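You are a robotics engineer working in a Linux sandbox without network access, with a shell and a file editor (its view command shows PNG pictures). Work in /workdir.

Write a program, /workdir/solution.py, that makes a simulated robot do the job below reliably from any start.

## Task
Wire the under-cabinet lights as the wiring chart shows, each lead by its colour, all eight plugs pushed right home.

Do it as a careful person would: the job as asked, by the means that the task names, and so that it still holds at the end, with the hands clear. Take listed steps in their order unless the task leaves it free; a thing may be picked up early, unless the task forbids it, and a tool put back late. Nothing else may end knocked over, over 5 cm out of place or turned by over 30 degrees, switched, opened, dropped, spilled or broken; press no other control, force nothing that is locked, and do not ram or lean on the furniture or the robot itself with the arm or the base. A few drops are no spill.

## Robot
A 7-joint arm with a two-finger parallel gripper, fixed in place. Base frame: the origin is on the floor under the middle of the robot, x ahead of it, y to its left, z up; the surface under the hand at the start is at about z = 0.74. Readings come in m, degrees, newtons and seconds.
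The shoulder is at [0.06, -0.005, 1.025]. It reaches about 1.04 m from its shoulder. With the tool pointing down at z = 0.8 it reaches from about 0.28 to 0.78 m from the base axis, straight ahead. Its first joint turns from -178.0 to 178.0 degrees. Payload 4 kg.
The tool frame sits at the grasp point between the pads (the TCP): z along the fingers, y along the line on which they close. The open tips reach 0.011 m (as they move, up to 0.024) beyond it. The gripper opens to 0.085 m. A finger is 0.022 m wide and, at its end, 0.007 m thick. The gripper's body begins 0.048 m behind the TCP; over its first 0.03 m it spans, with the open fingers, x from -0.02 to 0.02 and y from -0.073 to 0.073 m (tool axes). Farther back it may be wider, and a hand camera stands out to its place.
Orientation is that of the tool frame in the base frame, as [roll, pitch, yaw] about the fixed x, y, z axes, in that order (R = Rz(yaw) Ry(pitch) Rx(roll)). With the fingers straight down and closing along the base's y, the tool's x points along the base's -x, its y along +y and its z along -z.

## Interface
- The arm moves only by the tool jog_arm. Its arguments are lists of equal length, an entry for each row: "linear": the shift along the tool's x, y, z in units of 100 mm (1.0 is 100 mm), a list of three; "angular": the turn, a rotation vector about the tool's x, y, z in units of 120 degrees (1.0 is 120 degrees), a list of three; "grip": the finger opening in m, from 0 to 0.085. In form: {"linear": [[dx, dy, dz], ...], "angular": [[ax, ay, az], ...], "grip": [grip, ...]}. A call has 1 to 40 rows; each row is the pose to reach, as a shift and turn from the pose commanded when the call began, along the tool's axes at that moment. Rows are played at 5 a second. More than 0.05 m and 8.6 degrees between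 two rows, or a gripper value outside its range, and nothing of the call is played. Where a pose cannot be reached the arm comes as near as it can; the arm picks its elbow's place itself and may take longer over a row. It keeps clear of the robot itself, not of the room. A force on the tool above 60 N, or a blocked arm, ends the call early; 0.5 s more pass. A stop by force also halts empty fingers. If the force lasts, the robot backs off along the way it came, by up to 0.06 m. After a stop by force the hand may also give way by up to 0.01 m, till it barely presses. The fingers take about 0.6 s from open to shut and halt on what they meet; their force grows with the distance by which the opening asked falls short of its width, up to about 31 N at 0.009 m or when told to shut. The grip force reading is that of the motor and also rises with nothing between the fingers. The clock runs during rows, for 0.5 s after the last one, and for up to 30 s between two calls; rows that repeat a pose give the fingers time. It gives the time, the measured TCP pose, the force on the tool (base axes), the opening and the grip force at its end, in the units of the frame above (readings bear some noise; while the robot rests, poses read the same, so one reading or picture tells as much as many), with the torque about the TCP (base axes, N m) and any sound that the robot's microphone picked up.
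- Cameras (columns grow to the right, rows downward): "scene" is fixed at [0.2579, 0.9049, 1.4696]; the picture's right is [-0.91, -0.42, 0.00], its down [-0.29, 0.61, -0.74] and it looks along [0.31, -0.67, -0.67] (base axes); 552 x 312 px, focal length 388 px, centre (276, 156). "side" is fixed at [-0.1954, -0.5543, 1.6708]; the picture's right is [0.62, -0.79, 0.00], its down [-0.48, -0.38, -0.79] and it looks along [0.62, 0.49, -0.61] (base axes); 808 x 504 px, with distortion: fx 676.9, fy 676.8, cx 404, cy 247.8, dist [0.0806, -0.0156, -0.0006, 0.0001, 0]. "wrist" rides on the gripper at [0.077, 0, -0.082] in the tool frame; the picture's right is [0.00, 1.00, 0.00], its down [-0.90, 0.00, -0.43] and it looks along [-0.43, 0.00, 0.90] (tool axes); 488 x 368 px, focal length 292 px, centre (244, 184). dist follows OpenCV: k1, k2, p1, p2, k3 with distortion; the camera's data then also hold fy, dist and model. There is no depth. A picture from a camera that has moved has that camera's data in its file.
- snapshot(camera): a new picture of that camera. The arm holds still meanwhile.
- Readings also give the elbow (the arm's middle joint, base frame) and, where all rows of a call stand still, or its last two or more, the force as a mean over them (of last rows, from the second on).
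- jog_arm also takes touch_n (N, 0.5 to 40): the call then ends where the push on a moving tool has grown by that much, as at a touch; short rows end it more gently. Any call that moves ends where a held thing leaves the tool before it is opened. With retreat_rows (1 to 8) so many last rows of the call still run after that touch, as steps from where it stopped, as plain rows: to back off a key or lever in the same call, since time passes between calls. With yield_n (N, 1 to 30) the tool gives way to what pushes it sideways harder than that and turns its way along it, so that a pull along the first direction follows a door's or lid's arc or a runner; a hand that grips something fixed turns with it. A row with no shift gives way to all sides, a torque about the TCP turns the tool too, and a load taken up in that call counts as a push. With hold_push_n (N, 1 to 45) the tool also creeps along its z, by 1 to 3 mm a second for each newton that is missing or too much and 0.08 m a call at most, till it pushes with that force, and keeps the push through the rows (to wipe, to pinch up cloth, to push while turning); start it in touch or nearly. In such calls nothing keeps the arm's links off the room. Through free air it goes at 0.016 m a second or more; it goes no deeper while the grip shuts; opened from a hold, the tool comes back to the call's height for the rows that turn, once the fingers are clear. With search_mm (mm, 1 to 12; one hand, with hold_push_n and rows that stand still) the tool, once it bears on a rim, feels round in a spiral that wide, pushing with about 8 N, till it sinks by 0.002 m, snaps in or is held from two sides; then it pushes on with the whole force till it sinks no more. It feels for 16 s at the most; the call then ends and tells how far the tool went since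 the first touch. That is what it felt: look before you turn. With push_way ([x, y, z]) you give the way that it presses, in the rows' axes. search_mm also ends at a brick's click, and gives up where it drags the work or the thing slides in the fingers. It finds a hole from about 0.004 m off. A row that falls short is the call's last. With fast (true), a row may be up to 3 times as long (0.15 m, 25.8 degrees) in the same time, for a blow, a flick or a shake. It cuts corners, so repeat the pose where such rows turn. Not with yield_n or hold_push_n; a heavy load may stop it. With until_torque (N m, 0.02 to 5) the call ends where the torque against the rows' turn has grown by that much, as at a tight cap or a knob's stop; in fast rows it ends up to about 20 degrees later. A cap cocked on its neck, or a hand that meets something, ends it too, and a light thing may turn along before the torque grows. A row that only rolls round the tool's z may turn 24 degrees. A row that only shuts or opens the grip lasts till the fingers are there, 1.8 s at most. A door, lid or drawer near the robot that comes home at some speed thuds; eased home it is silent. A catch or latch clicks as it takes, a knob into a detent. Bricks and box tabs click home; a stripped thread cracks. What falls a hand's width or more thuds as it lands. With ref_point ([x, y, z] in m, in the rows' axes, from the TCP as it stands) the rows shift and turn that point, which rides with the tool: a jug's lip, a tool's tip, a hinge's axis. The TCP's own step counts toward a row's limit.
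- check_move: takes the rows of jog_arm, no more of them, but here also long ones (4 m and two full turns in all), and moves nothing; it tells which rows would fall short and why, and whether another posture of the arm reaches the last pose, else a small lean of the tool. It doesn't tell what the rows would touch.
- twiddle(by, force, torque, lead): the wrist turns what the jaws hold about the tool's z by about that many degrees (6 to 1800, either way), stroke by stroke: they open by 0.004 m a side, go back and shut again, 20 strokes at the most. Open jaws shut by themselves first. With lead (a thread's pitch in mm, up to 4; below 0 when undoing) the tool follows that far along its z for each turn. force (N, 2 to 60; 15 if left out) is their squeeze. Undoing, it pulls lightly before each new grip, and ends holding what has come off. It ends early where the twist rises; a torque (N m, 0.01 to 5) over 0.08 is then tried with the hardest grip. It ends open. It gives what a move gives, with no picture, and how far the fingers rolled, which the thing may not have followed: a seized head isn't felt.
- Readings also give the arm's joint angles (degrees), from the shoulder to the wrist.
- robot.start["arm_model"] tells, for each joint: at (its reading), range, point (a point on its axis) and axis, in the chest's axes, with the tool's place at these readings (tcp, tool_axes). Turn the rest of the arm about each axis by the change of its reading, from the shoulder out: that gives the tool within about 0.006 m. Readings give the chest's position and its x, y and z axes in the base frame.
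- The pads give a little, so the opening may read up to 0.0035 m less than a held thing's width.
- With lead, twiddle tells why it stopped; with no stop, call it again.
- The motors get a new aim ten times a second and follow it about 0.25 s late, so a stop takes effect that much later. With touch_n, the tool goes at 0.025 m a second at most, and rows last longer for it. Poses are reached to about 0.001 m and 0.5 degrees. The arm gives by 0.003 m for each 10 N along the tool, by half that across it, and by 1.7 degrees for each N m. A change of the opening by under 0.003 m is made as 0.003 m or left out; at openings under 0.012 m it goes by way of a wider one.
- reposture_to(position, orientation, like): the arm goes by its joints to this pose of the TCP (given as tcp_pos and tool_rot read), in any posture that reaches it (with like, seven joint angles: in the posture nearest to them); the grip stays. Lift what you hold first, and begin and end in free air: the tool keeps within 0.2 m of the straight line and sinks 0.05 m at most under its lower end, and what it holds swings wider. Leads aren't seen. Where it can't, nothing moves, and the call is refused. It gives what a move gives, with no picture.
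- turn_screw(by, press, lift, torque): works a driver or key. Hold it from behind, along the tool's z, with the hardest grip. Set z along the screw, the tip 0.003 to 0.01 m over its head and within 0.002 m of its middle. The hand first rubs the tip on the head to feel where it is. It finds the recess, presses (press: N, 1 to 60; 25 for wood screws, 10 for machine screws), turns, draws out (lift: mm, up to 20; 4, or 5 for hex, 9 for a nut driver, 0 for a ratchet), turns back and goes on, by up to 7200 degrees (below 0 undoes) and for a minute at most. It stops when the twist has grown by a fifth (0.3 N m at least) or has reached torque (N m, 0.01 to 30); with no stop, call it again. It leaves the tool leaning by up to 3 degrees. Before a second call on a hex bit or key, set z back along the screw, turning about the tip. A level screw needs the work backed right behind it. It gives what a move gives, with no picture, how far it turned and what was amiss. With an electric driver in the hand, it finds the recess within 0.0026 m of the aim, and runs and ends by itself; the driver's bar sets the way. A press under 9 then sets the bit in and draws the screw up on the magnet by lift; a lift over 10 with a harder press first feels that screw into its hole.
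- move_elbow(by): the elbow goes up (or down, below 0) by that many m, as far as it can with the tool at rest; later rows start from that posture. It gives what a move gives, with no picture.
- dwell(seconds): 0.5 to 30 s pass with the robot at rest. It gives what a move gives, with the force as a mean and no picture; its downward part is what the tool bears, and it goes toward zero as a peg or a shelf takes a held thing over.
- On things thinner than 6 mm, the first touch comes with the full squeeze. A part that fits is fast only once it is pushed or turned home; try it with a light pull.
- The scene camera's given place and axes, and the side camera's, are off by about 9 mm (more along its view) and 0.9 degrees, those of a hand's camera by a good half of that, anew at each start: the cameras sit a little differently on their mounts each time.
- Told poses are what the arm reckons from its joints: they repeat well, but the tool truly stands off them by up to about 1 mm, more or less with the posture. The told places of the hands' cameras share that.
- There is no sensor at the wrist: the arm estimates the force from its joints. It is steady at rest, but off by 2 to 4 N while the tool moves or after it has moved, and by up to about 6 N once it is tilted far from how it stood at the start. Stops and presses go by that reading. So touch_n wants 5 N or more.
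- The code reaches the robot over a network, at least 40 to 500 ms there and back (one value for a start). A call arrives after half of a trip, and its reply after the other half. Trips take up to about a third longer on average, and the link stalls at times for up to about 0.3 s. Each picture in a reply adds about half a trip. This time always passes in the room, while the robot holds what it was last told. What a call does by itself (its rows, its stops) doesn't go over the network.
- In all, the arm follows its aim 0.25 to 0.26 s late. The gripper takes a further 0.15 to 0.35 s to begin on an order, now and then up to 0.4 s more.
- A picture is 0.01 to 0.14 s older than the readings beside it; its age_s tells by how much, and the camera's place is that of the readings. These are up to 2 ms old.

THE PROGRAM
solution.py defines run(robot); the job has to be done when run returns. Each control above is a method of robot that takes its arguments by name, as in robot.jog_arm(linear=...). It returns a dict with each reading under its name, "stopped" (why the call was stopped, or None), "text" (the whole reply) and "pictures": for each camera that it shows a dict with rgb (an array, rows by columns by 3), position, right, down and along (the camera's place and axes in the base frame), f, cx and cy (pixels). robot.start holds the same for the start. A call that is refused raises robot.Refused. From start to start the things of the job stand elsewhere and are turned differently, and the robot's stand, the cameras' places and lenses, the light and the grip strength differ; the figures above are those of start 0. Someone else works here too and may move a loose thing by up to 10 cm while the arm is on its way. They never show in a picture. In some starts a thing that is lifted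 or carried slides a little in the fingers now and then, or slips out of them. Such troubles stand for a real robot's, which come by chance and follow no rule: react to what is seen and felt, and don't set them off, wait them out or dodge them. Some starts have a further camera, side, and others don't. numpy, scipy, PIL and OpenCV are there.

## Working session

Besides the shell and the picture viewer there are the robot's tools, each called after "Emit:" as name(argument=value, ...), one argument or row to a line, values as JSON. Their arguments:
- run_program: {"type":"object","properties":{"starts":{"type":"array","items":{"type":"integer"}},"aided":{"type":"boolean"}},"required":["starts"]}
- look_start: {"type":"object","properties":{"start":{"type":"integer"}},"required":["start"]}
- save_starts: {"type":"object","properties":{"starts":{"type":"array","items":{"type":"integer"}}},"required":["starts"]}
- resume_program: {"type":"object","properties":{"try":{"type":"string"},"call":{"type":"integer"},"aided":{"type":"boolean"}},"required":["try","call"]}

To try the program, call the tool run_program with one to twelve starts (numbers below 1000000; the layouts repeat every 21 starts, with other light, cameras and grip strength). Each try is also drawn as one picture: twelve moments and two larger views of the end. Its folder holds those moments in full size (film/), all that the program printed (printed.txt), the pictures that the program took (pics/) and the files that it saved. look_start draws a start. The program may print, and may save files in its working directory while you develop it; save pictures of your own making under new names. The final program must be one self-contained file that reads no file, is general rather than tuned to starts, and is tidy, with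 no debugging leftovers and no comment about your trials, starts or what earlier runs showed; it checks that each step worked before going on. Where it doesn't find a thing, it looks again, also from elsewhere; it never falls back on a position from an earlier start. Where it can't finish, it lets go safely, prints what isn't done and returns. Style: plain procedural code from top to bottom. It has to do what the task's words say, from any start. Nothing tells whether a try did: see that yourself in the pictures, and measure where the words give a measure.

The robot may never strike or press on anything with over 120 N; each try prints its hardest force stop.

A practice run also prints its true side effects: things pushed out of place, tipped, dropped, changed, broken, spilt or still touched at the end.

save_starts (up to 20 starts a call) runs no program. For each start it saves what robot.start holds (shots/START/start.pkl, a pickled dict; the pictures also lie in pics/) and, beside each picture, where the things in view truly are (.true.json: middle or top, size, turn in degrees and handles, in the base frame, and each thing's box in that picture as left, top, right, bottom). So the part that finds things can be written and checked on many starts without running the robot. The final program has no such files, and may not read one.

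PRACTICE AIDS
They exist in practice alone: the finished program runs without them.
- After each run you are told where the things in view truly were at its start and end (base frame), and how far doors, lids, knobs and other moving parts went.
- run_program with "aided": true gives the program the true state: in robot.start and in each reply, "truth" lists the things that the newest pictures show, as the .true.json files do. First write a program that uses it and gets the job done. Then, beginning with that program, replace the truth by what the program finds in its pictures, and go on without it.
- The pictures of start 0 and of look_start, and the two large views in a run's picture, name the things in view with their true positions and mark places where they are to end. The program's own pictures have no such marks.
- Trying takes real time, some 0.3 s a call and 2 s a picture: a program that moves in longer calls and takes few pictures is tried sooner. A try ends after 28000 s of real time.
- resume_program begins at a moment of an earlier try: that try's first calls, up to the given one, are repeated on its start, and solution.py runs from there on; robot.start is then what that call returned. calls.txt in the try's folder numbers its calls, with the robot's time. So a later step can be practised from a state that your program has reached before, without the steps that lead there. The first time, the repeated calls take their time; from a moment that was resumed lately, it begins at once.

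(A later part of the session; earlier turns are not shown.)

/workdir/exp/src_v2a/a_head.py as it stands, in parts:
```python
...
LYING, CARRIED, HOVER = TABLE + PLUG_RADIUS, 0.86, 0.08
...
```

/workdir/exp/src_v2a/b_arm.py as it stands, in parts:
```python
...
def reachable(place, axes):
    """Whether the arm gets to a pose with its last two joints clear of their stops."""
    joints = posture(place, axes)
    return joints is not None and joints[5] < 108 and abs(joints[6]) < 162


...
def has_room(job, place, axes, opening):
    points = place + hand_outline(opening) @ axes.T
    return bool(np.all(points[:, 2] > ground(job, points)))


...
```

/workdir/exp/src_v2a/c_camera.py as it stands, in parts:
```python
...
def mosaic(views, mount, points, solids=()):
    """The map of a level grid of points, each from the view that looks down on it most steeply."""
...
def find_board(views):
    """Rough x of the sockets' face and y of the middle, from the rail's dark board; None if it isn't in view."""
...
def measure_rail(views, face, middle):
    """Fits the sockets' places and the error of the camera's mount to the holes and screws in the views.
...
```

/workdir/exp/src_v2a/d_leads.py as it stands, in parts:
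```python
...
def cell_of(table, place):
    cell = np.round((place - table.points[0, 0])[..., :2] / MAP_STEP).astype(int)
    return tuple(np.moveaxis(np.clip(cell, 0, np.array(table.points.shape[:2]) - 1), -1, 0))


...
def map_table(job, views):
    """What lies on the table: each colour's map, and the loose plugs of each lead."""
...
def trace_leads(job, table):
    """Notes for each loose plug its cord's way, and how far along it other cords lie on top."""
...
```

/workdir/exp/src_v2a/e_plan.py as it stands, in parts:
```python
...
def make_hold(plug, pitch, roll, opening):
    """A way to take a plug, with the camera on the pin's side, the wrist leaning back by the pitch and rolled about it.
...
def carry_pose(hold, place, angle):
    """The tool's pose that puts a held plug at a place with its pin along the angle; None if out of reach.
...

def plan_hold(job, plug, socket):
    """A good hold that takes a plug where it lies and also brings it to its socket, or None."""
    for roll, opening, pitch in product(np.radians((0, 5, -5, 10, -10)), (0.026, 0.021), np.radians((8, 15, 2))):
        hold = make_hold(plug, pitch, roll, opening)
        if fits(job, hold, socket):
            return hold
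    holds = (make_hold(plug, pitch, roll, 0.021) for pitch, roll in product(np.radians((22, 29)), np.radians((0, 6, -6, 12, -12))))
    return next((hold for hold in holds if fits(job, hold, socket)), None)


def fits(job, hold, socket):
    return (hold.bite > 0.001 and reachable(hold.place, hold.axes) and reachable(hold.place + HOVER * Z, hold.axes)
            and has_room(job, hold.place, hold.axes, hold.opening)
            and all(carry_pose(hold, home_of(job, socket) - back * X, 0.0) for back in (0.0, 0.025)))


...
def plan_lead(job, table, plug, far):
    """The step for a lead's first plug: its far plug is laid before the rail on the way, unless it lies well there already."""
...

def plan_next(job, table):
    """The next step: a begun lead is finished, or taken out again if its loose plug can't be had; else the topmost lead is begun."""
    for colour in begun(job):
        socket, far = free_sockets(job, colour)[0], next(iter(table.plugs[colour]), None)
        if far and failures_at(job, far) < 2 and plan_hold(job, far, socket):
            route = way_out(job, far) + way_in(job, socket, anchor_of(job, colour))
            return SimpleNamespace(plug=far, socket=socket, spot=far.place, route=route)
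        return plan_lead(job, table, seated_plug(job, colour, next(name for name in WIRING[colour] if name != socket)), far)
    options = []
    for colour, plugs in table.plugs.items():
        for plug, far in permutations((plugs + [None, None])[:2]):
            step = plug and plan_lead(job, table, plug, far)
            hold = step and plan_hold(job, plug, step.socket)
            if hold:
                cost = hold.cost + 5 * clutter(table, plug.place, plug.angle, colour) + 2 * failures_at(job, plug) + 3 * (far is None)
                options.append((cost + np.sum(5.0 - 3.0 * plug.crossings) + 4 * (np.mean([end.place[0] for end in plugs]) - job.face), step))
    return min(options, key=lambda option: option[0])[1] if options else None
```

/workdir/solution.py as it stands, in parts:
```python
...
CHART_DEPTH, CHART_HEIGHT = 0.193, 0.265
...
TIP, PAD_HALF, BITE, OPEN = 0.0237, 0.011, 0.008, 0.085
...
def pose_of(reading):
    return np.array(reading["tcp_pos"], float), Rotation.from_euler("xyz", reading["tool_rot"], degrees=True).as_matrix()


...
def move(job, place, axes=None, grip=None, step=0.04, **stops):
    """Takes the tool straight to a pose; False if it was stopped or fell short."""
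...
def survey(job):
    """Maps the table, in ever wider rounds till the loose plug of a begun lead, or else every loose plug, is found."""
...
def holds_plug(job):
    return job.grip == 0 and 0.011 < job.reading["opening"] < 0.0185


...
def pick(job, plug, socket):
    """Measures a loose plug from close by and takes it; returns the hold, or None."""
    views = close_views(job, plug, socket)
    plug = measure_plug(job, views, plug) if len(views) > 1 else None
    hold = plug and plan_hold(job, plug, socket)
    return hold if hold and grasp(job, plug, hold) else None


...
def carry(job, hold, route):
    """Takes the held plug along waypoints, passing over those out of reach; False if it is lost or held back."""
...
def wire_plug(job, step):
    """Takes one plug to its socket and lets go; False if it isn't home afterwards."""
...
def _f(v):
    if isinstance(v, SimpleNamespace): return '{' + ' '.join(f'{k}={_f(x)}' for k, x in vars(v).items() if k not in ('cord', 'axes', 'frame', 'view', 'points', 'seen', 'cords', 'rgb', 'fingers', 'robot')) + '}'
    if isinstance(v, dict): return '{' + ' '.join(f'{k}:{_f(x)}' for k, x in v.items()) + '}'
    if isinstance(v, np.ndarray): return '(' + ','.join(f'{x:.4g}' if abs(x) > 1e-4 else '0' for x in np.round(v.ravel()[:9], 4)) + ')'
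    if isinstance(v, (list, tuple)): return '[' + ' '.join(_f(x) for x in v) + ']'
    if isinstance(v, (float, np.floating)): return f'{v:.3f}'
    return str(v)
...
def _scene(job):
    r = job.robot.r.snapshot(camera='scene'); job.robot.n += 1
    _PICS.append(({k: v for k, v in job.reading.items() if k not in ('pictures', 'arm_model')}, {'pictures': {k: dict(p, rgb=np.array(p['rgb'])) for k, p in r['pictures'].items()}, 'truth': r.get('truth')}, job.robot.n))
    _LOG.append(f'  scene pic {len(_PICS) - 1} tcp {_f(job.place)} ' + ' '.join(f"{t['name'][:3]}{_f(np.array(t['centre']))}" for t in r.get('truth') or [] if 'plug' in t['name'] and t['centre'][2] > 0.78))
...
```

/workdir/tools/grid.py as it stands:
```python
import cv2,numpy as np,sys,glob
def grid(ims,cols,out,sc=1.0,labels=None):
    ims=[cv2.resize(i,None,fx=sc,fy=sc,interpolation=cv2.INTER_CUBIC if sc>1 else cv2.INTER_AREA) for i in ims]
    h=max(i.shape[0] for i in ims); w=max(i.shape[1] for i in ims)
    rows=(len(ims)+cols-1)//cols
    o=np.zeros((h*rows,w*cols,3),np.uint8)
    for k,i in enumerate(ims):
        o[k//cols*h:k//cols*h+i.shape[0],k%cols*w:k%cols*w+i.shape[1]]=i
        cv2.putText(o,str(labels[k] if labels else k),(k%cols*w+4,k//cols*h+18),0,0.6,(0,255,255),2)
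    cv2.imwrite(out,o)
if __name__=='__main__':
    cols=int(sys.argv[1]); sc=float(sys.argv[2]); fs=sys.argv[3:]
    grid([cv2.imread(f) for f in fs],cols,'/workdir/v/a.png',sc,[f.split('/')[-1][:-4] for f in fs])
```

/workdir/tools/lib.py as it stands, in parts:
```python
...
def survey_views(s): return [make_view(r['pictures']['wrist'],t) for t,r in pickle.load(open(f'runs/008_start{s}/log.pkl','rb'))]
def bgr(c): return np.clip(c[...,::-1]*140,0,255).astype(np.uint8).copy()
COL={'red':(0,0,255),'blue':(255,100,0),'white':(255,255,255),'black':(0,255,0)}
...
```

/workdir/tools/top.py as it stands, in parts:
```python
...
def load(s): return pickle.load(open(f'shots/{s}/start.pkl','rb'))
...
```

```bash
cd /workdir; cat build.sh tools/exp.sh exp/head7.py; cat exp/x1.py exp/x2.py; cat tools/show.py tools/crop.py tools/lib.py tools/sum.sh
```

```text
#!/bin/sh
# ./build.sh [dev] : concatenates src into solution.py
cd /workdir; cat src/[a-y]_*.py > solution.py; [ "$1" = dev ] && cat src/z_dev.py >> solution.py; python -c "compile(open('solution.py').read(),'s','exec')"; wc -l solution.py
#!/bin/sh
cd /workdir; ./build.sh dev >/dev/null; cat exp/head7.py "$@" >> solution.py; python -c "compile(open('solution.py').read(),'s','exec')"

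def _job(robot):
    place, axes = pose_of(robot.start)
    job = SimpleNamespace(**_pk.load(open('/workdir/runs/012_start7/job.pkl', 'rb')))
    job.robot, job.reading, job.place, job.axes, job.grip = robot, robot.start, place, axes, OPEN
    job.chart = SimpleNamespace(foot=np.array([0.7375, 0.3741, 0.74]), half=0.212, axes=turn(0.015 * Z)); _J[0] = job
    return job
def _ch(job, tag):
    _scene(job); tr = _PICS[-1][1]['truth']
    print(tag, _f(job.place), _f(np.array(job.reading['force'])), [(x['centre'][:2], x['yaw']) for x in tr if 'chart' in x['name']], [x['centre'] for x in tr if 'white plug' in x['name']])
def _rows(job, shifts, **k):
    note(job, job.robot.jog_arm(linear=[(job.axes.T @ np.array(s) / 0.1).tolist() for s in shifts], angular=[[0.0] * 3] * len(shifts), grip=[job.grip] * len(shifts), **k))
def _tip(opening): return 0.024 - 0.057 + np.sqrt(0.057 ** 2 - (opening / 2 - 0.005) ** 2)
def _axes(side, roll, lean, yaw): return turn(-side * np.radians(roll) * X) @ turn(-np.radians(lean) * Y) @ turn(np.radians(yaw) * Z) @ DOWN
def _outer(axes, side, opening):
    s = np.sign(axes[1, 1]) * side
    return axes @ (0, s * (opening / 2 + 0.006), _tip(opening))
def _spread(job, side, axes, at, press, drag, top=0.08):
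    ops = np.arange(0.008, top + 0.001, 0.004)
    base = _outer(axes, side, 0.0)
    shifts = [base - _outer(axes, side, o) + side * drag * o * Y * abs(axes[1, 1]) for o in ops]
    note(job, job.robot.jog_arm(linear=[(job.axes.T @ s / 0.1).tolist() for s in shifts], angular=[[0.0] * 3] * len(ops), grip=[float(o) for o in ops]))
    job.grip = float(ops[-1])
def _rock(at, side, roll):
    a = _axes(side, roll, 24, side * 30)
    return at - a @ (-0.007, 0, TIP), a
def _run(robot):
    job = _job(robot); side = -1
    at = np.array([0.781, 0.126, TABLE + 0.007])
    p, a = _rock(at, side, 22); print(reachable(p, a), p)
    travel(job, p + (-0.02, side * 0.06, 0.08), a, 0.0)
    move(job, p + (0, side * 0.02, 0.03), a, step=0.02)
    move(job, p + 0.008 * Z, a, step=0.01); f0 = job.reading['force'][2]
    move(job, p - 0.012 * Z, a, step=0.003, touch_n=6); print(job.place - p, job.reading['force'], f0); look(job)
    move(job, job.place - 0.003 * Z)
    _rows(job, [side * d * Y for d in np.linspace(0.005, 0.04, 8)]); _ch(job, 'dragged'); look(job)
    for roll in (22, 5, -12, -28):
        at = job.place + job.axes @ (-0.007, 0, TIP)
        move(job, *_rock(at, side, roll), hold_push_n=20, push_way=(job.axes.T @ -Z).tolist()); _ch(job, f'roll {roll}'); look(job); print(_f(at))
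    move(job, job.place + (-0.01, side * 0.01, 0.03)); move(job, job.place + (-0.06, side * 0.05, 0.05))
    look_at(job, [np.array([0.7, 0.18, TABLE])], 0.25); _ch(job, 'end')
import sys,pickle; sys.path.insert(0,'tools')
from grid import *
L=pickle.load(open(sys.argv[1],'rb')); idx=[int(i) for i in sys.argv[4:]] or range(len(L))
grid([list(L[i][1]['pictures'].values())[0]['rgb'][:,:,::-1].copy() for i in idx],int(sys.argv[2]),'v/a.png',float(sys.argv[3]),list(idx))
import sys,pickle; sys.path.insert(0,'tools')
from grid import *
# crop.py run:idx ... -> close crops of the held plug
ims=[];names=[];C={}
for a in sys.argv[1:]:
    r,idx=a.split(':'); L=pickle.load(open(f'runs/{r}/log.pkl','rb'))
    for i in idx.split(','):
        ims.append(list(L[int(i)][1]['pictures'].values())[0]['rgb'][140:340,184:324,::-1].copy()); names.append(r[-2:]+':'+i)
grid(ims,7,'v/a.png',1.6,names)
import sys,pickle,glob,json; sys.path.insert(0,'tools')
from grid import grid
for f in sorted(glob.glob('src/[a-y]_*.py')): exec(compile(open(f).read(),f,'exec'))
np.set_printoptions(linewidth=200,precision=2,suppress=True)
if 'pose_of' not in globals():
    def pose_of(r): return np.array(r['tcp_pos'],float), Rotation.from_euler('xyz', r['tool_rot'], degrees=True).as_matrix()
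SURV=(0,1,3,7,8,10,13,15,17,18,20)
def survey_views(s): return [make_view(r['pictures']['wrist'],t) for t,r in pickle.load(open(f'runs/008_start{s}/log.pkl','rb'))]
def bgr(c): return np.clip(c[...,::-1]*140,0,255).astype(np.uint8).copy()
COL={'red':(0,0,255),'blue':(255,100,0),'white':(255,255,255),'black':(0,255,0)}
def draw_table(job,T,V):
    o=bgr(mosaic(V,job.mount,T.points)[0]); o[~T.seen]//=2
    for c in WIRING:
        a=T.cords[c][...,None]; o=(o*(1-a)+a*COL[c]).astype(np.uint8)
    for c,P in T.plugs.items():
        for p in P:
            a=np.array(cell_of(T,p.place))[::-1]; cv2.line(o,a,np.array(cell_of(T,p.place+0.04*heading(p.angle)))[::-1],(0,255,255),1); cv2.circle(o,a,2,(255,0,255),-1)
    return o[::-1,::-1].copy()
#!/bin/sh
# compact story of a run
grep -v "^  #" $1/log.txt | grep -v "< survey\|measure_rail\|find_board\|^> push_home\|< wire_plug\|< push_home\|< carry True\|^> pick\|< put_down\|< check" | sed -e 's/route=.*//' -e 's/colour=//; s/crossings=()//; s/plug={place=//; s/ tilt=0.000//; s/> put_down.*/> put_down/; s/ place=([^)]*) offset/ offset/' | cut -c1-170
```

```bash
cd /workdir; ls runs/010_start7 runs/012_start7 runs/008_start3 runs/008_start7 shots/3 shots/7 shots/3/pics | head -80
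```

```text
runs/008_start3:
calls.txt
film
film.png
log.pkl
pics
printed.txt
solution.py

runs/008_start7:
calls.txt
film
film.png
log.pkl
pics
printed.txt
solution.py

runs/010_start7:
calls.txt
film
film.png
job.pkl
log.pkl
log.txt
pics
printed.txt
solution.py

runs/012_start7:
calls.txt
film
film.png
job.pkl
log.pkl
log.txt
pics
printed.txt
solution.py

shots/3:
pics
start.pkl

shots/3/pics:
000_scene.json
000_scene.png
000_scene.true.json
000_side.json
000_side.png
000_side.true.json
000_wrist.json
000_wrist.png
000_wrist.true.json

shots/7:
pics
start.pkl
```

```bash
cd /workdir; cat > tools/t8.py <<'E'
import sys; sys.path.insert(0,'tools')
from lib import *
ims=[]
for s in (3,7):
    V=survey_views(s); print(len(V))
    b=find_board(V); job=SimpleNamespace(chart=None,home=[],failures=[],spot=None)
    job.mount,job.sockets,n=measure_rail(V,*b); job.face,job.middle,_=np.mean(list(job.sockets.values()),axis=0)
    T=map_table(job,V); trace_leads(job,T); print(s,job.face,job.middle,job.chart)
    for c,P in T.plugs.items(): print(c,[(p.place.round(3).tolist(),round(np.degrees(p.angle))) for p in P])
    o=bgr(mosaic(V,job.mount,T.points)[0])
    for c,P in T.plugs.items():
        if P:
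            for q in P[0].cord[::4]: cv2.circle(o,np.array(cell_of(T,q))[::-1],1,COL[c] if c!='white' else (255,0,255),-1)
    ims.append(o[::-1,::-1].copy())
cv2.imwrite('v/a.png',cv2.resize(np.vstack(ims),None,fx=1.5,fy=1.5))
E
python tools/t8.py
```

```text
15
3 0.5199258933176939 0.14983688435923131 namespace(foot=array([0.81, 0.11, 0.74]), axes=array([[ 1.  ,  0.07,  0.  ],
       [-0.07,  1.  ,  0.  ],
       [ 0.  ,  0.  ,  1.  ]]), half=np.float64(0.209))
black [([0.696, 0.096, 0.747], 264), ([0.788, 0.474, 0.747], 72)]
red [([0.614, -0.122, 0.747], 264), ([0.616, 0.384, 0.747], 96)]
blue [([0.718, -0.086, 0.747], 276), ([0.86, 0.484, 0.747], 60)]
white [([0.69, 0.284, 0.747], 108), ([0.986, -0.542, 0.747], 12)]
15
7 0.4686265307955685 0.29990641937625256 namespace(foot=array([0.74, 0.38, 0.74]), axes=array([[ 1.  , -0.01,  0.  ],
       [ 0.01,  1.  ,  0.  ],
       [ 0.  ,  0.  ,  1.  ]]), half=np.float64(0.211))
black [([0.583, 0.174, 0.747], 264), ([0.635, 0.558, 0.747], 84)]
red [([0.631, 0.408, 0.747], 84), ([0.587, -0.098, 0.747], 264)]
blue [([0.751, 0.66, 0.747], 72), ([0.585, 0.096, 0.747], 240)]
white [([0.679, 0.474, 0.747], 96), ([0.933, -0.392, 0.747], 0)]
```

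View /workdir/v/a.png

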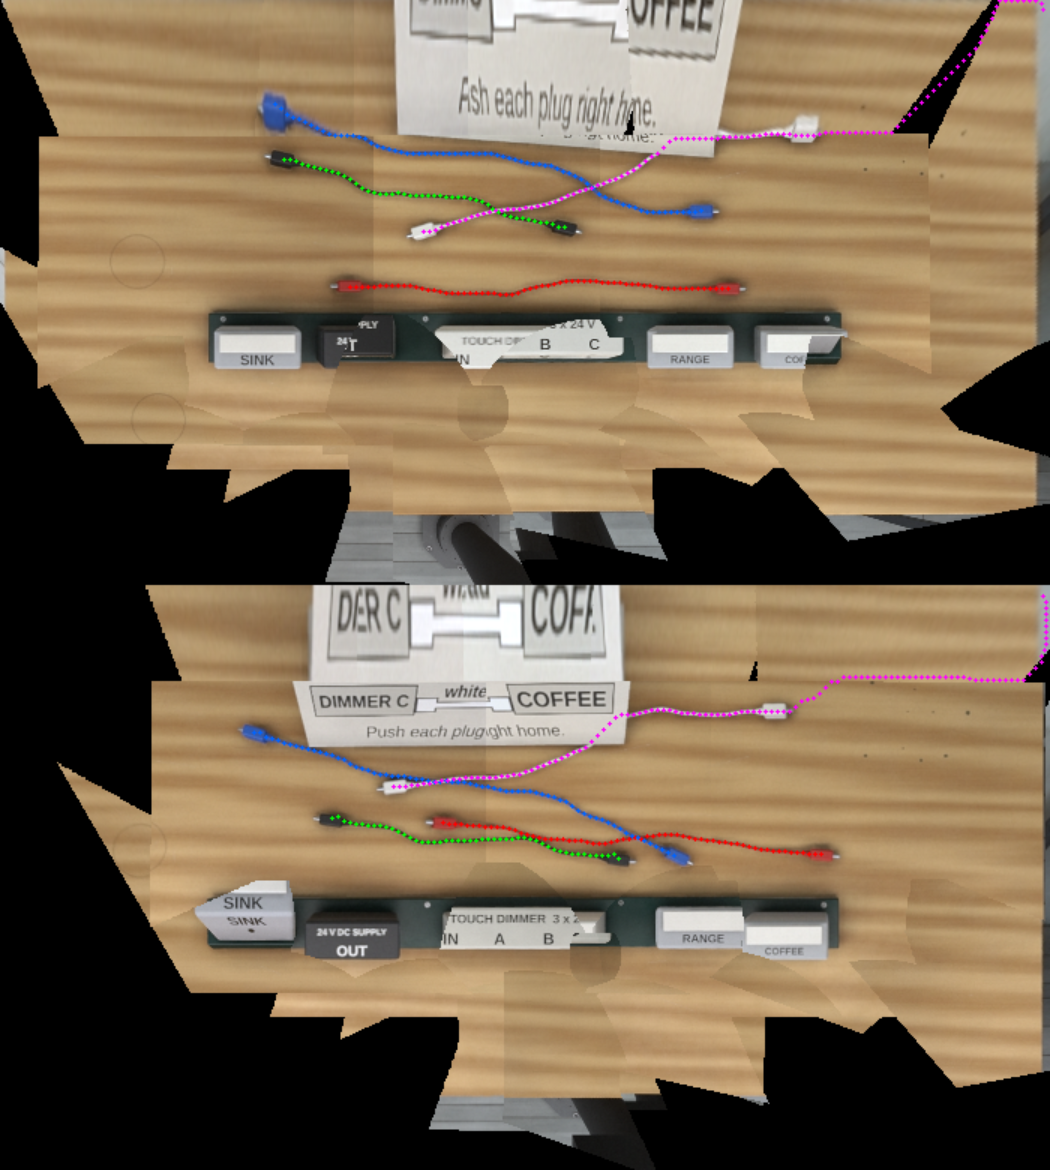

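```bash
cd /workdir; grep -n "white\|^> " runs/010_start7/log.txt | grep -v "< survey" | cut -c1-200 | head -50; ls runs/010_start7/film
```

```text
29:> pick {place=(0.5823,0.1723,0.7475) angle=4.608 tilt=0.000 colour=black crossings=()} OUT
49:> push_home {pitch=0.140 opening=0.026 place=(0.5838,0.1794,0.7658) offset=(-0.0053,0,0.0198) bite=0.006 cost=0.000} OUT
72:> pick {place=(0.6023,0.4383,0.7475) angle=0.628 tilt=0.000 colour=black crossings=()} IN
93:> push_home {pitch=0.384 opening=0.021 place=(0.6008,0.4324,0.7694) offset=(-0.0089,0,0.0146) bite=0.008 cost=0.344} IN
114:< plan_next {cost=3.685 plug={place=(0.7823,-0.0357,0.7475) angle=4.817 tilt=0.000 colour=white crossings=()} socket=COFFEE route=[[(0.7823,-0.0357,0.7675) 4.817] [(0.6576,-0.0357,0.7675) 4.817] [
115:> pick {place=(0.7823,-0.0357,0.7475) angle=4.817 tilt=0.000 colour=white crossings=()} COFFEE
120:  true white plug [0.781, -0.035, 0.747] tilt 90 yaw 162.0 [0.74, 0.755] in hand (-0.0094,0.0074,0.0992)
121:< measure_plug {colour=white place=(0.78,-0.0345,0.7497) angle=4.733 tilt=-0.002}
126:  true white plug [0.78, -0.035, 0.748] tilt 90 yaw -179.0 [0.74, 0.756] in hand (0.0033,-0.0004,0.0197)
135:> push_home {pitch=0.140 opening=0.026 place=(0.7783,-0.0295,0.7675) offset=(-0.0054,0,0.0171) bite=0.006 cost=0.087} COFFEE
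138:  true white plug [0.434, -0.055, 0.774] tilt 90 yaw 88.0 [0.766, 0.782] in hand (0.0034,0,0.02)
147:  true white plug [0.434, -0.055, 0.777] tilt 90 yaw 91.0 [0.769, 0.785] in hand (0.0032,-0.001,0.0204)
181:< plan_next {cost=-1.238 plug={place=(0.5983,0.3623,0.7475) angle=1.466 tilt=0.000 colour=white crossings=()} socket=C route=[[(0.5983,0.3623,0.7675) 1.466] [(0.5869,0.3346,0.86) 1.466] [(0.4883,0
182:> pick {place=(0.5983,0.3623,0.7475) angle=1.466 tilt=0.000 colour=white crossings=()} C
189:  true white plug [0.6, 0.36, 0.748] tilt 89 yaw -157.0 [0.74, 0.756] in hand (-0.0111,0.0031,0.0976)
217:< plan_next {cost=0.740 plug={place=(0.5983,0.3623,0.7475) angle=1.466 tilt=0.000 colour=white crossings=()} socket=C route=[[(0.5983,0.3623,0.7675) 1.466] [(0.5869,0.3346,0.86) 1.466] [(0.4883,0.
218:> pick {place=(0.5983,0.3623,0.7475) angle=1.466 tilt=0.000 colour=white crossings=()} C
242:> pick {place=(0.6023,-0.1517,0.7475) angle=5.027 tilt=0.000 colour=red crossings=(0.5178)} RANGE
262:> push_home {pitch=0.140 opening=0.026 place=(0.6016,-0.1451,0.7656) offset=(-0.0053,0,0.0172) bite=0.007 cost=0.000} RANGE
292:chart {foot=(0.6049,0.5893,0.74) half=0.213} failures {'black': 0, 'red': 0, 'blue': 0, 'white': 2}
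00_0s.png
01_21s.png
02_43s.png
03_63s.png
04_83s.png
05_102s.png
06_129s.png
07_152s.png
08_185s.png
09_219s.png
10_258s.png
11_291s.png
```

View /workdir/runs/010_start7/film.png

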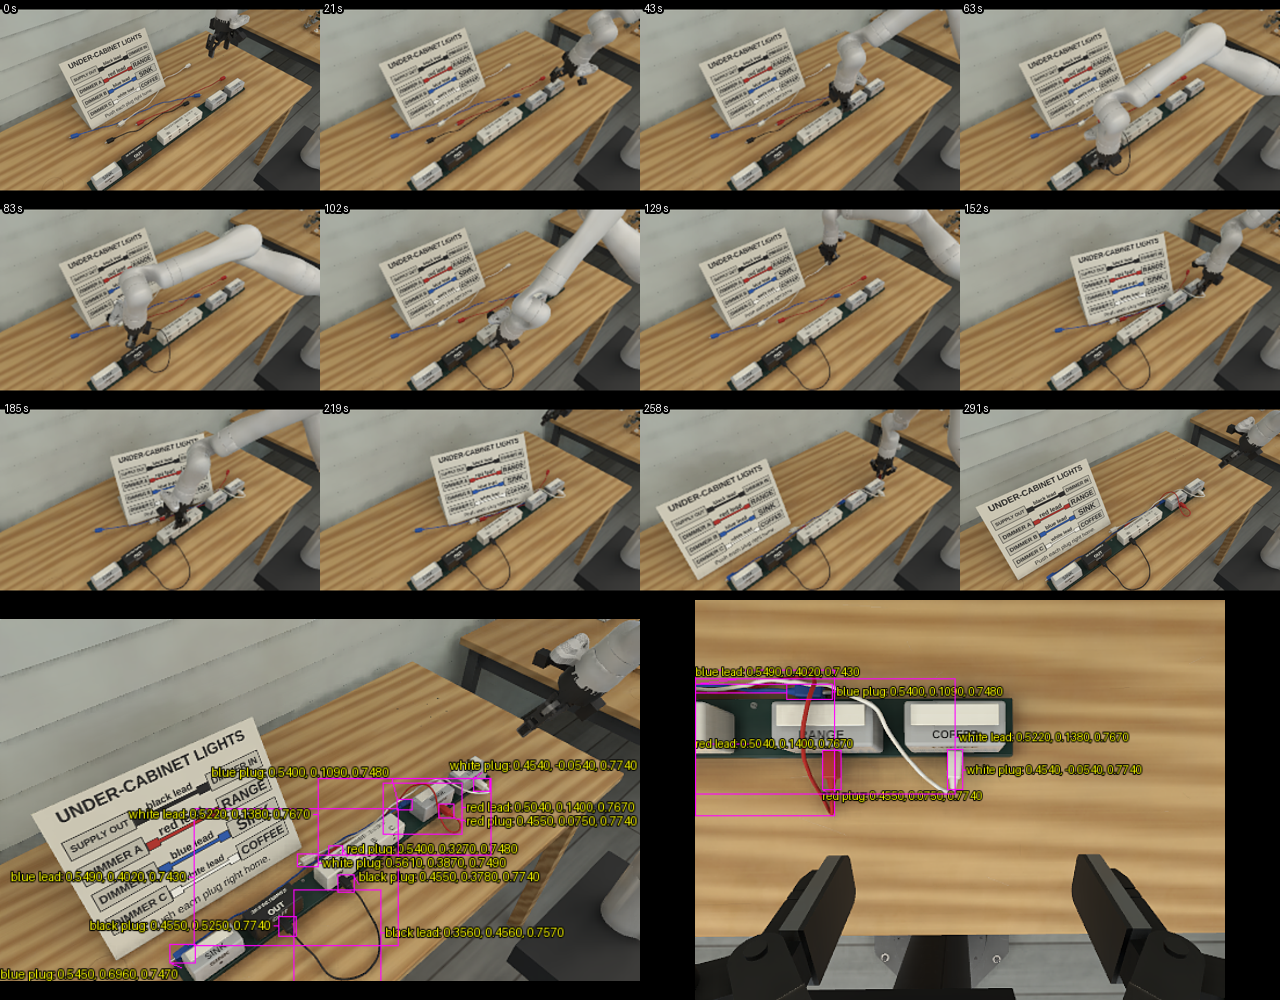

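```bash
cd /workdir
python - <<'E'
import re
p='src/e_plan.py'; s=open(p).read()
s=s.replace('''def plan_next(job, table):''','''def is_caught(job, plug):
    """Whether a plug's cord runs in under the chart."""
    if not job.chart:
        return False
    local = (plug.cord - job.chart.foot) @ job.chart.axes
    return bool(np.any((local[:, 0] > 0.01) & (local[:, 0] < CHART_DEPTH) & (abs(local[:, 1]) < job.chart.half - 0.005)))


def plan_next(job, table):''')
s=s.replace('''            step = plug and plan_lead(job, table, plug, far)
''','''            step = plug and not is_caught(job, plug) and plan_lead(job, table, plug, far)
''')
open(p,'w').write(s)
E
cat > exp/x3.py <<'E'

def wire_leads(job):
    while len(job.failures) < 6:
        step = plan_next(job, survey(job))
        if step is None: _scene(job); return False
        if not wire_plug(job, step) or step.plug.seat: job.failures.append((step.plug.colour, step.plug.place))
E
./build.sh dev; cat exp/x3.py >> solution.py
```

```text
997 solution.py
```

Emit:
run_program(
  starts=[3,7],
  aided=true,
)

```text
start 3: the program ran to its end; ended at 342 s after 214 calls; force stops 0; side effects: none; picture: runs/028_start3/film.png
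truly, at the start (base frame, m): black lead middle [0.739, 0.285, 0.743]; black plug middle [0.785, 0.472, 0.747], turned -116.0 degrees; black plug middle [0.693, 0.097, 0.747], turned 139.0 degrees; red lead middle [0.615, 0.131, 0.743]; red plug middle [0.617, 0.384, 0.747], turned -120.0 degrees; red plug middle [0.613, -0.121, 0.747], turned -126.0 degrees; blue lead middle [0.78, 0.195, 0.744]; blue plug middle [0.844, 0.479, 0.747], turned -98.0 degrees; blue plug middle [0.716, -0.086, 0.747], turned -145.0 degrees; white lead middle [0.765, 0.032, 0.745]; white plug middle [0.69, 0.283, 0.747], turned -87.0 degrees; white plug middle [0.817, -0.221, 0.747], turned -72.0 degrees
truly, at the end (base frame, m): black lead middle [0.407, 0.308, 0.757]; black plug middle [0.505, 0.375, 0.775], turned 169.0 degrees; black plug middle [0.504, 0.228, 0.775], turned -12.0 degrees; red lead middle [0.384, 0.061, 0.756]; red plug middle [0.505, 0.176, 0.774], turned 124.0 degrees; red plug middle [0.503, -0.075, 0.774], turned -90.0 degrees; blue lead middle [0.383, 0.312, 0.755]; blue plug middle [0.504, 0.505, 0.774], turned -90.0 degrees; blue plug middle [0.504, 0.124, 0.774], turned -10.0 degrees; white lead middle [0.77, 0.034, 0.744]; white plug middle [0.709, 0.288, 0.747], turned -165.0 degrees; white plug middle [0.817, -0.221, 0.747], turned -80.0 degrees
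Not done: no plug is home in C, COFFEE.
[] real 419s

start 7: the program ran to its end; ended at 351 s after 220 calls; force stops 0; side effects: none; picture: runs/028_start7/film.png
truly, at the start (base frame, m): black lead middle [0.609, 0.365, 0.743]; black plug middle [0.635, 0.556, 0.747], turned -103.0 degrees; black plug middle [0.583, 0.174, 0.747], turned -128.0 degrees; red lead middle [0.61, 0.155, 0.743]; red plug middle [0.631, 0.407, 0.747], turned -145.0 degrees; red plug middle [0.589, -0.097, 0.747], turned 140.0 degrees; blue lead middle [0.679, 0.373, 0.743]; blue plug middle [0.75, 0.657, 0.747], turned 98.0 degrees; blue plug middle [0.587, 0.097, 0.748], turned -116.0 degrees; white lead middle [0.736, 0.219, 0.745]; white plug middle [0.679, 0.472, 0.748], turned -82.0 degrees; white plug middle [0.781, -0.035, 0.747], turned 162.0 degrees
truly, at the end (base frame, m): black lead middle [0.357, 0.459, 0.756]; black plug middle [0.455, 0.525, 0.774], turned -176.0 degrees; black plug middle [0.454, 0.378, 0.773], turned -175.0 degrees; red lead middle [0.335, 0.211, 0.755]; red plug middle [0.455, 0.326, 0.774], turned 6.0 degrees; red plug middle [0.455, 0.075, 0.774], turned -90.0 degrees; blue lead middle [0.334, 0.47, 0.751]; blue plug middle [0.454, 0.274, 0.773], turned -2.0 degrees; blue plug middle [0.454, 0.655, 0.773], turned -114.0 degrees; white lead middle [0.738, 0.219, 0.745]; white plug middle [0.691, 0.473, 0.747], turned 10.0 degrees; white plug middle [0.781, -0.035, 0.747], turned 165.0 degrees
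Not done: no plug is home in C, COFFEE.
[] real 454s
```

```bash
cd /workdir; for s in 3 7; do tail -12 runs/028_start$s/log.txt | cut -c1-420; done; python - <<'E'
import sys,pickle; sys.path.insert(0,'tools')
from grid import *
ims=[];n=[]
for s in (3,7):
    L=pickle.load(open(f'runs/028_start{s}/log.pkl','rb'))
    for i in (-4,-2,-1):
        im=list(L[i][1]['pictures'].values())[0]['rgb'][:,:,::-1].copy(); ims.append(cv2.resize(im,(488,368)) if im.shape[1]!=488 else im); n.append(len(L)+i)
    print([(t['name'],t['centre'],t.get('yaw'),t.get('size')) for t in L[-1][1]['truth'] if 'chart' in t['name']])
grid(ims,3,'v/a.png',1,n)
E
```

```text
  #206 t331/411 (0.3945,-0.2284,0.9942) F(0.8,-0.5,-0.1) o85.3 J(-46,10,0,109,-20,53,56) 
  #207 pic 56
  #208 t333/413 (0.6345,-0.1899,0.9927) F(0,-0.4,-0.2) o85.3 J(-24,28,-1,86,-13,44,31) 
  #209 pic 57
  #210 t337/415 (0.6337,0.1502,0.9927) F(-1.1,0.7,-0.3) o85.3 J(20,26,2,89,11,42,-25) 
  #211 pic 58
  #212 t340/417 (0.6338,0.4905,0.9924) F(1.6,1.2,-1.4) o85.3 J(48,56,3,33,16,75,-49) 
  #213 pic 59
< survey {plugs={black:[] red:[] blue:[] white:[{place=(0.7074,0.2921,0.7475) angle=1.885 tilt=0.000 seat=None colour=white crossings=()} {place=(0.8174,-0.2219,0.7475) angle=4.608 tilt=0.000 seat=None colour=white crossings=()}]}}
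< plan_next None
  scene pic 60 tcp (0.6338,0.4905,0.9924) 
chart {foot=(0.8089,0.1101,0.74) half=0.210} failures []
  #212 t340/442 (0.3132,0.66,0.9931) F(0.5,-1.7,-0.6) o85.1 J(79,58,0,27,25,90,-78) 
  #213 pic 56
  #214 t343/445 (0.5593,0.6139,0.9882) F(0.3,-1.8,-2.3) o85.1 J(60,60,0,26,23,74,-63) 
  #215 pic 57
  #216 t347/448 (0.583,0.3,0.9934) F(-0.3,-1.4,-0.6) o85.1 J(38,29,1,84,20,49,-48) 
  #217 pic 58
  #218 t350/451 (0.5836,-0.0403,0.9934) F(-0.1,-1.6,-0.2) o85.1 J(-7,17,-1,102,-4,36,8) 
  #219 pic 59
< survey {plugs={black:[] red:[] blue:[] white:[{place=(0.6885,0.4741,0.7475) angle=1.676 tilt=0.000 seat=None colour=white crossings=()} {place=(0.7805,-0.0359,0.7475) angle=4.817 tilt=0.000 seat=None colour=white crossings=()}]}}
< plan_next None
  scene pic 60 tcp (0.5836,-0.0403,0.9934) 
chart {foot=(0.7375,0.3731,0.74) half=0.211} failures []
[]
[]
```

View /workdir/v/a.png

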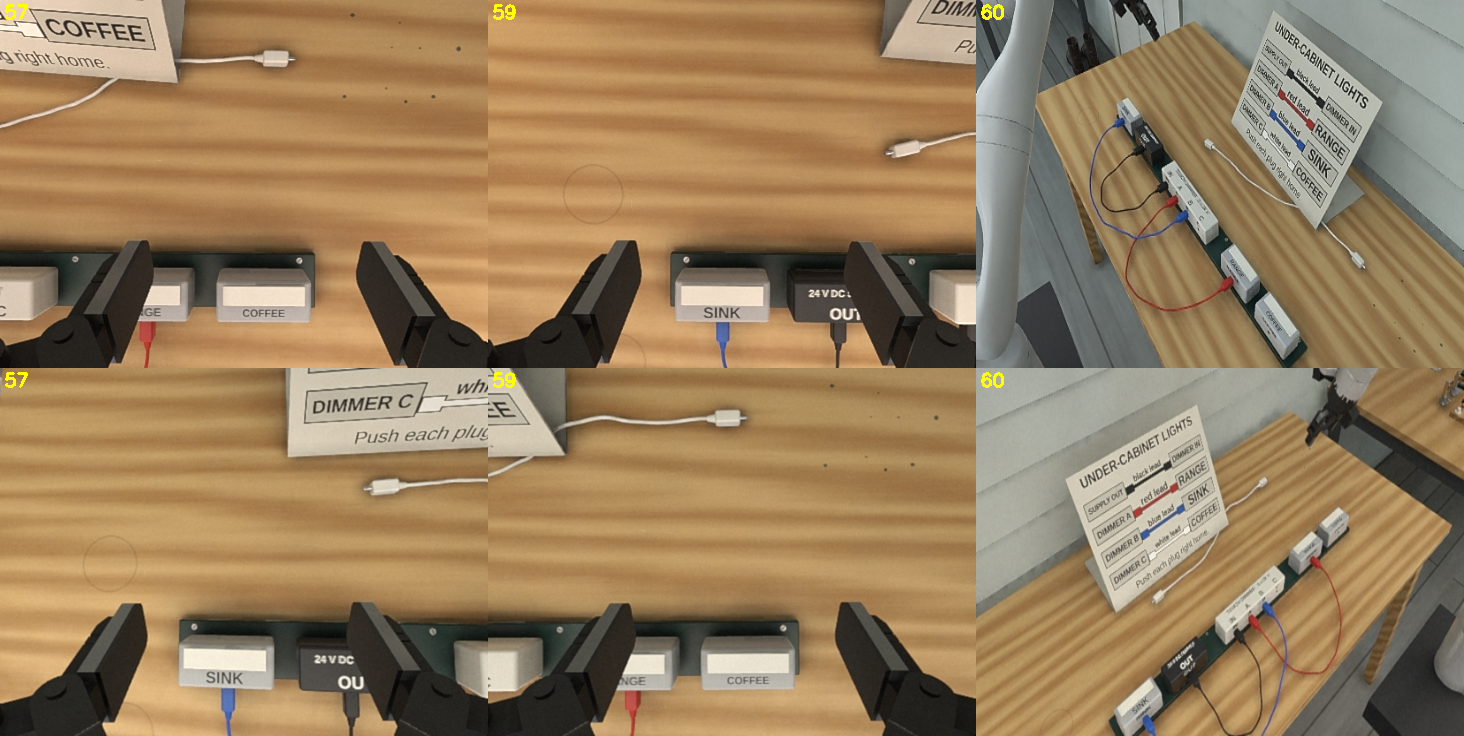

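```bash
cd /workdir; cat > tools/t9.py <<'E'
import sys; sys.path.insert(0,'tools')
from lib import *
for s,pl,an in ((3,(0.8174,-0.2219),4.68),(7,(0.7805,-0.0359),4.75)):
    job=SimpleNamespace(**pickle.load(open(f'runs/028_start{s}/job.pkl','rb')))
    plug=SimpleNamespace(place=np.array([*pl,LYING]),angle=an,tilt=0.,seat=None,colour='white')
    for so in ('C','COFFEE'): print(s,so,plan_hold(job,plug,so))
    for pitch in (2,8,15,22,29):
        print(pitch,[(r,round(h.bite*1000,1),int(reachable(h.place,h.axes)),int(reachable(h.place+HOVER*Z,h.axes)),int(has_room(job,h.place,h.axes,.021))) for r in (-20,-16,-12,12,16,20) for h in [make_hold(plug,np.radians(pitch),np.radians(r),.021)] if reachable(h.place,h.axes)])
E
python tools/t9.py
```

```text
3 C None
3 COFFEE None
2 [(16, np.float64(1.4), 1, 1, 1), (20, np.float64(0.2), 1, 1, 1)]
8 [(12, np.float64(1.5), 1, 0, 1), (16, np.float64(0.3), 1, 1, 1), (20, np.float64(-1.0), 1, 1, 1)]
15 [(12, np.float64(0.2), 1, 1, 1), (16, np.float64(-1.1), 1, 1, 1), (20, np.float64(-2.3), 1, 1, 1)]
22 [(12, np.float64(-1.2), 1, 1, 1), (16, np.float64(-2.5), 1, 1, 1), (20, np.float64(-3.8), 1, 1, 1)]
29 [(12, np.float64(-2.6), 1, 1, 1), (16, np.float64(-4.0), 1, 1, 1), (20, np.float64(-5.4), 1, 1, 1)]
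7 C namespace(pitch=np.float64(0.13962634015954636), opening=0.026, place=array([ 0.78, -0.03,  0.77]), axes=array([[ 0.03, -1.  ,  0.09],
       [-0.99, -0.04, -0.14],
       [ 0.14, -0.09, -0.99]]), frame=array([[ 0.04,  1.  , -0.09],
       [-1.  ,  0.04, -0.  ],
       [ 0.  ,  0.09,  1.  ]]), offset=array([-0.01, -0.  ,  0.02]), bite=np.float64(0.0034345964553016764), cost=np.float64(0.1211906752816159))
7 COFFEE namespace(pitch=np.float64(0.13962634015954636), opening=0.026, place=array([ 0.78, -0.03,  0.77]), axes=array([[ 0.03, -1.  ,  0.09],
       [-0.99, -0.04, -0.14],
       [ 0.14, -0.09, -0.99]]), frame=array([[ 0.04,  1.  , -0.09],
       [-1.  ,  0.04, -0.  ],
       [ 0.  ,  0.09,  1.  ]]), offset=array([-0.01, -0.  ,  0.02]), bite=np.float64(0.0034345964553016764), cost=np.float64(0.1211906752816159))
2 [(12, np.float64(2.6), 1, 1, 1), (16, np.float64(1.4), 1, 1, 1), (20, np.float64(0.2), 1, 1, 1)]
8 [(12, np.float64(1.5), 1, 1, 1), (16, np.float64(0.3), 1, 1, 1), (20, np.float64(-1.0), 1, 1, 1)]
15 [(12, np.float64(0.2), 1, 1, 1), (16, np.float64(-1.1), 1, 1, 1), (20, np.float64(-2.3), 1, 1, 1)]
22 [(12, np.float64(-1.2), 1, 1, 1), (16, np.float64(-2.5), 1, 1, 1), (20, np.float64(-3.8), 1, 1, 1)]
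29 [(12, np.float64(-2.6), 1, 1, 1), (16, np.float64(-4.0), 1, 1, 1), (20, np.float64(-5.4), 1, 1, 1)]
```

```bash
cd /workdir; python - <<'E'
p='src/e_plan.py'; s=open(p).read()
old=s[s.index('def plan_hold'):s.index('def fits')]
new='''def plan_hold(job, plug, socket):
    """A good hold that takes a plug where it lies and also brings it to its socket, or None."""
    usual = product((0, 5, -5, 10, -10), (0.026, 0.021), (8, 15, 2))
    leaning = [(roll, 0.021, pitch) for pitch, roll in product((22, 29), (0, 6, -6, 12, -12))]
    far_out = product((13, -13, 16, -16), (0.021,), (5, 2))
    holds = (make_hold(plug, np.radians(pitch), np.radians(roll), opening) for roll, opening, pitch in (*usual, *leaning, *far_out))
    return next((hold for hold in holds if fits(job, hold, socket)), None)


'''
s=s.replace(old,new); open(p,'w').write(s)
E
python tools/t9.py | grep -A7 "^3 COFFEE" | cut -c1-200
cat > exp/head28.py <<'E'

def _job(robot):
    place, axes = pose_of(robot.start)
    s = 3 if place[1] > 0.2 or _S == 3 else 7
    job = SimpleNamespace(**_pk.load(open(f'/workdir/runs/028_start{_S}/job.pkl', 'rb')))
    job.robot, job.reading, job.place, job.axes, job.grip = robot, robot.start, place, axes, OPEN
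    _J[0] = job
    return job
def _ch(job, tag):
    _scene(job); tr = _PICS[-1][1]['truth']
    print(tag, len(_PICS) - 1, _f(job.place), _f(np.array(job.reading['force'])), f"o{job.reading['opening']*1000:.1f}", [(x['centre'], x['yaw']) for x in tr if 'chart' in x['name']], [x['centre'] for x in tr if 'white plug' in x['name']])
E
cat > exp/x4.py <<'E'
def _run(robot):
    job = _job(robot); side = -1
    pl, an, gap, out = {3: ((0.8174, -0.2219), 4.68, -0.29, 0.2), 7: ((0.7805, -0.0359), 4.75, -0.143, 0.265)}[_S]
    plug = SimpleNamespace(place=np.array([*pl, LYING]), angle=an, tilt=0., seat=None, colour='white')
    hold = pick(job, plug, 'COFFEE'); print(_f(hold)); _ch(job, 'picked')
    y = job.middle + gap; a = side * np.radians(150)
    for pt, ang in ((plug.place + 0.02 * Z, plug.angle), ((job.face + 0.12, y, 0.79), a), ((job.face + 0.08, y, 0.828), a), ((job.face - 0.025, y, 0.828), a), ((job.face - 0.035, y, 0.785), a)):
        ok = carry(job, hold, [(np.array(pt), ang)]); _ch(job, f'way {ok}')
    for x in np.arange(job.face - 0.06, job.face + 0.05 - out - 0.06, -0.025):
        pose = carry_pose(hold, np.array([x, y, 0.785]), a)
        if not pose: print('unreachable', x); break
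        move(job, *pose, step=0.005); _ch(job, f'pull {x:.3f}')
        if not holds_plug(job) or np.linalg.norm(job.reading['force']) > 28: break
E
cat > tools/exp28.sh <<'E'
#!/bin/sh
cd /workdir; ./build.sh dev >/dev/null; echo "_S = $1" >> solution.py; shift; cat exp/head28.py "$@" >> solution.py; python -c "compile(open('solution.py').read(),'s','exec')"
E
chmod +x tools/exp28.sh; tools/exp28.sh 3 exp/x4.py; tail -3 runs/028_start3/calls.txt; tail -3 runs/028_start7/calls.txt
```

```text
3 COFFEE namespace(pitch=np.float64(0.03490658503988659), opening=0.021, place=array([ 0.81, -0.22,  0.77]), axes=array([[-0.04, -0.96,  0.27],
       [-1.  ,  0.03, -0.04],
       [ 0.03, -0.28, -0.96]]), frame=array([[-0.03,  0.96, -0.28],
       [-1.  , -0.03,  0.01],
       [ 0.  ,  0.28,  0.96]]), offset=array([-0.  ,  0.  ,  0.02]), bite=np.float64(0.001425563227487366), cost=np.float64(0.6384386417895105))
2 [(16, np.float64(1.4), 1, 1, 1), (20, np.float64(0.2), 1, 1, 1)]
8 [(12, np.float64(1.5), 1, 0, 1), (16, np.float64(0.3), 1, 1, 1), (20, np.float64(-1.0), 1, 1, 1)]
15 [(12, np.float64(0.2), 1, 1, 1), (16, np.float64(-1.1), 1, 1, 1), (20, np.float64(-2.3), 1, 1, 1)]
212 340.5 s reposture_to
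213 340.6 s snapshot
214 341.5 s snapshot
218 350.5 s reposture_to
219 350.6 s snapshot
220 351.4 s snapshot
```

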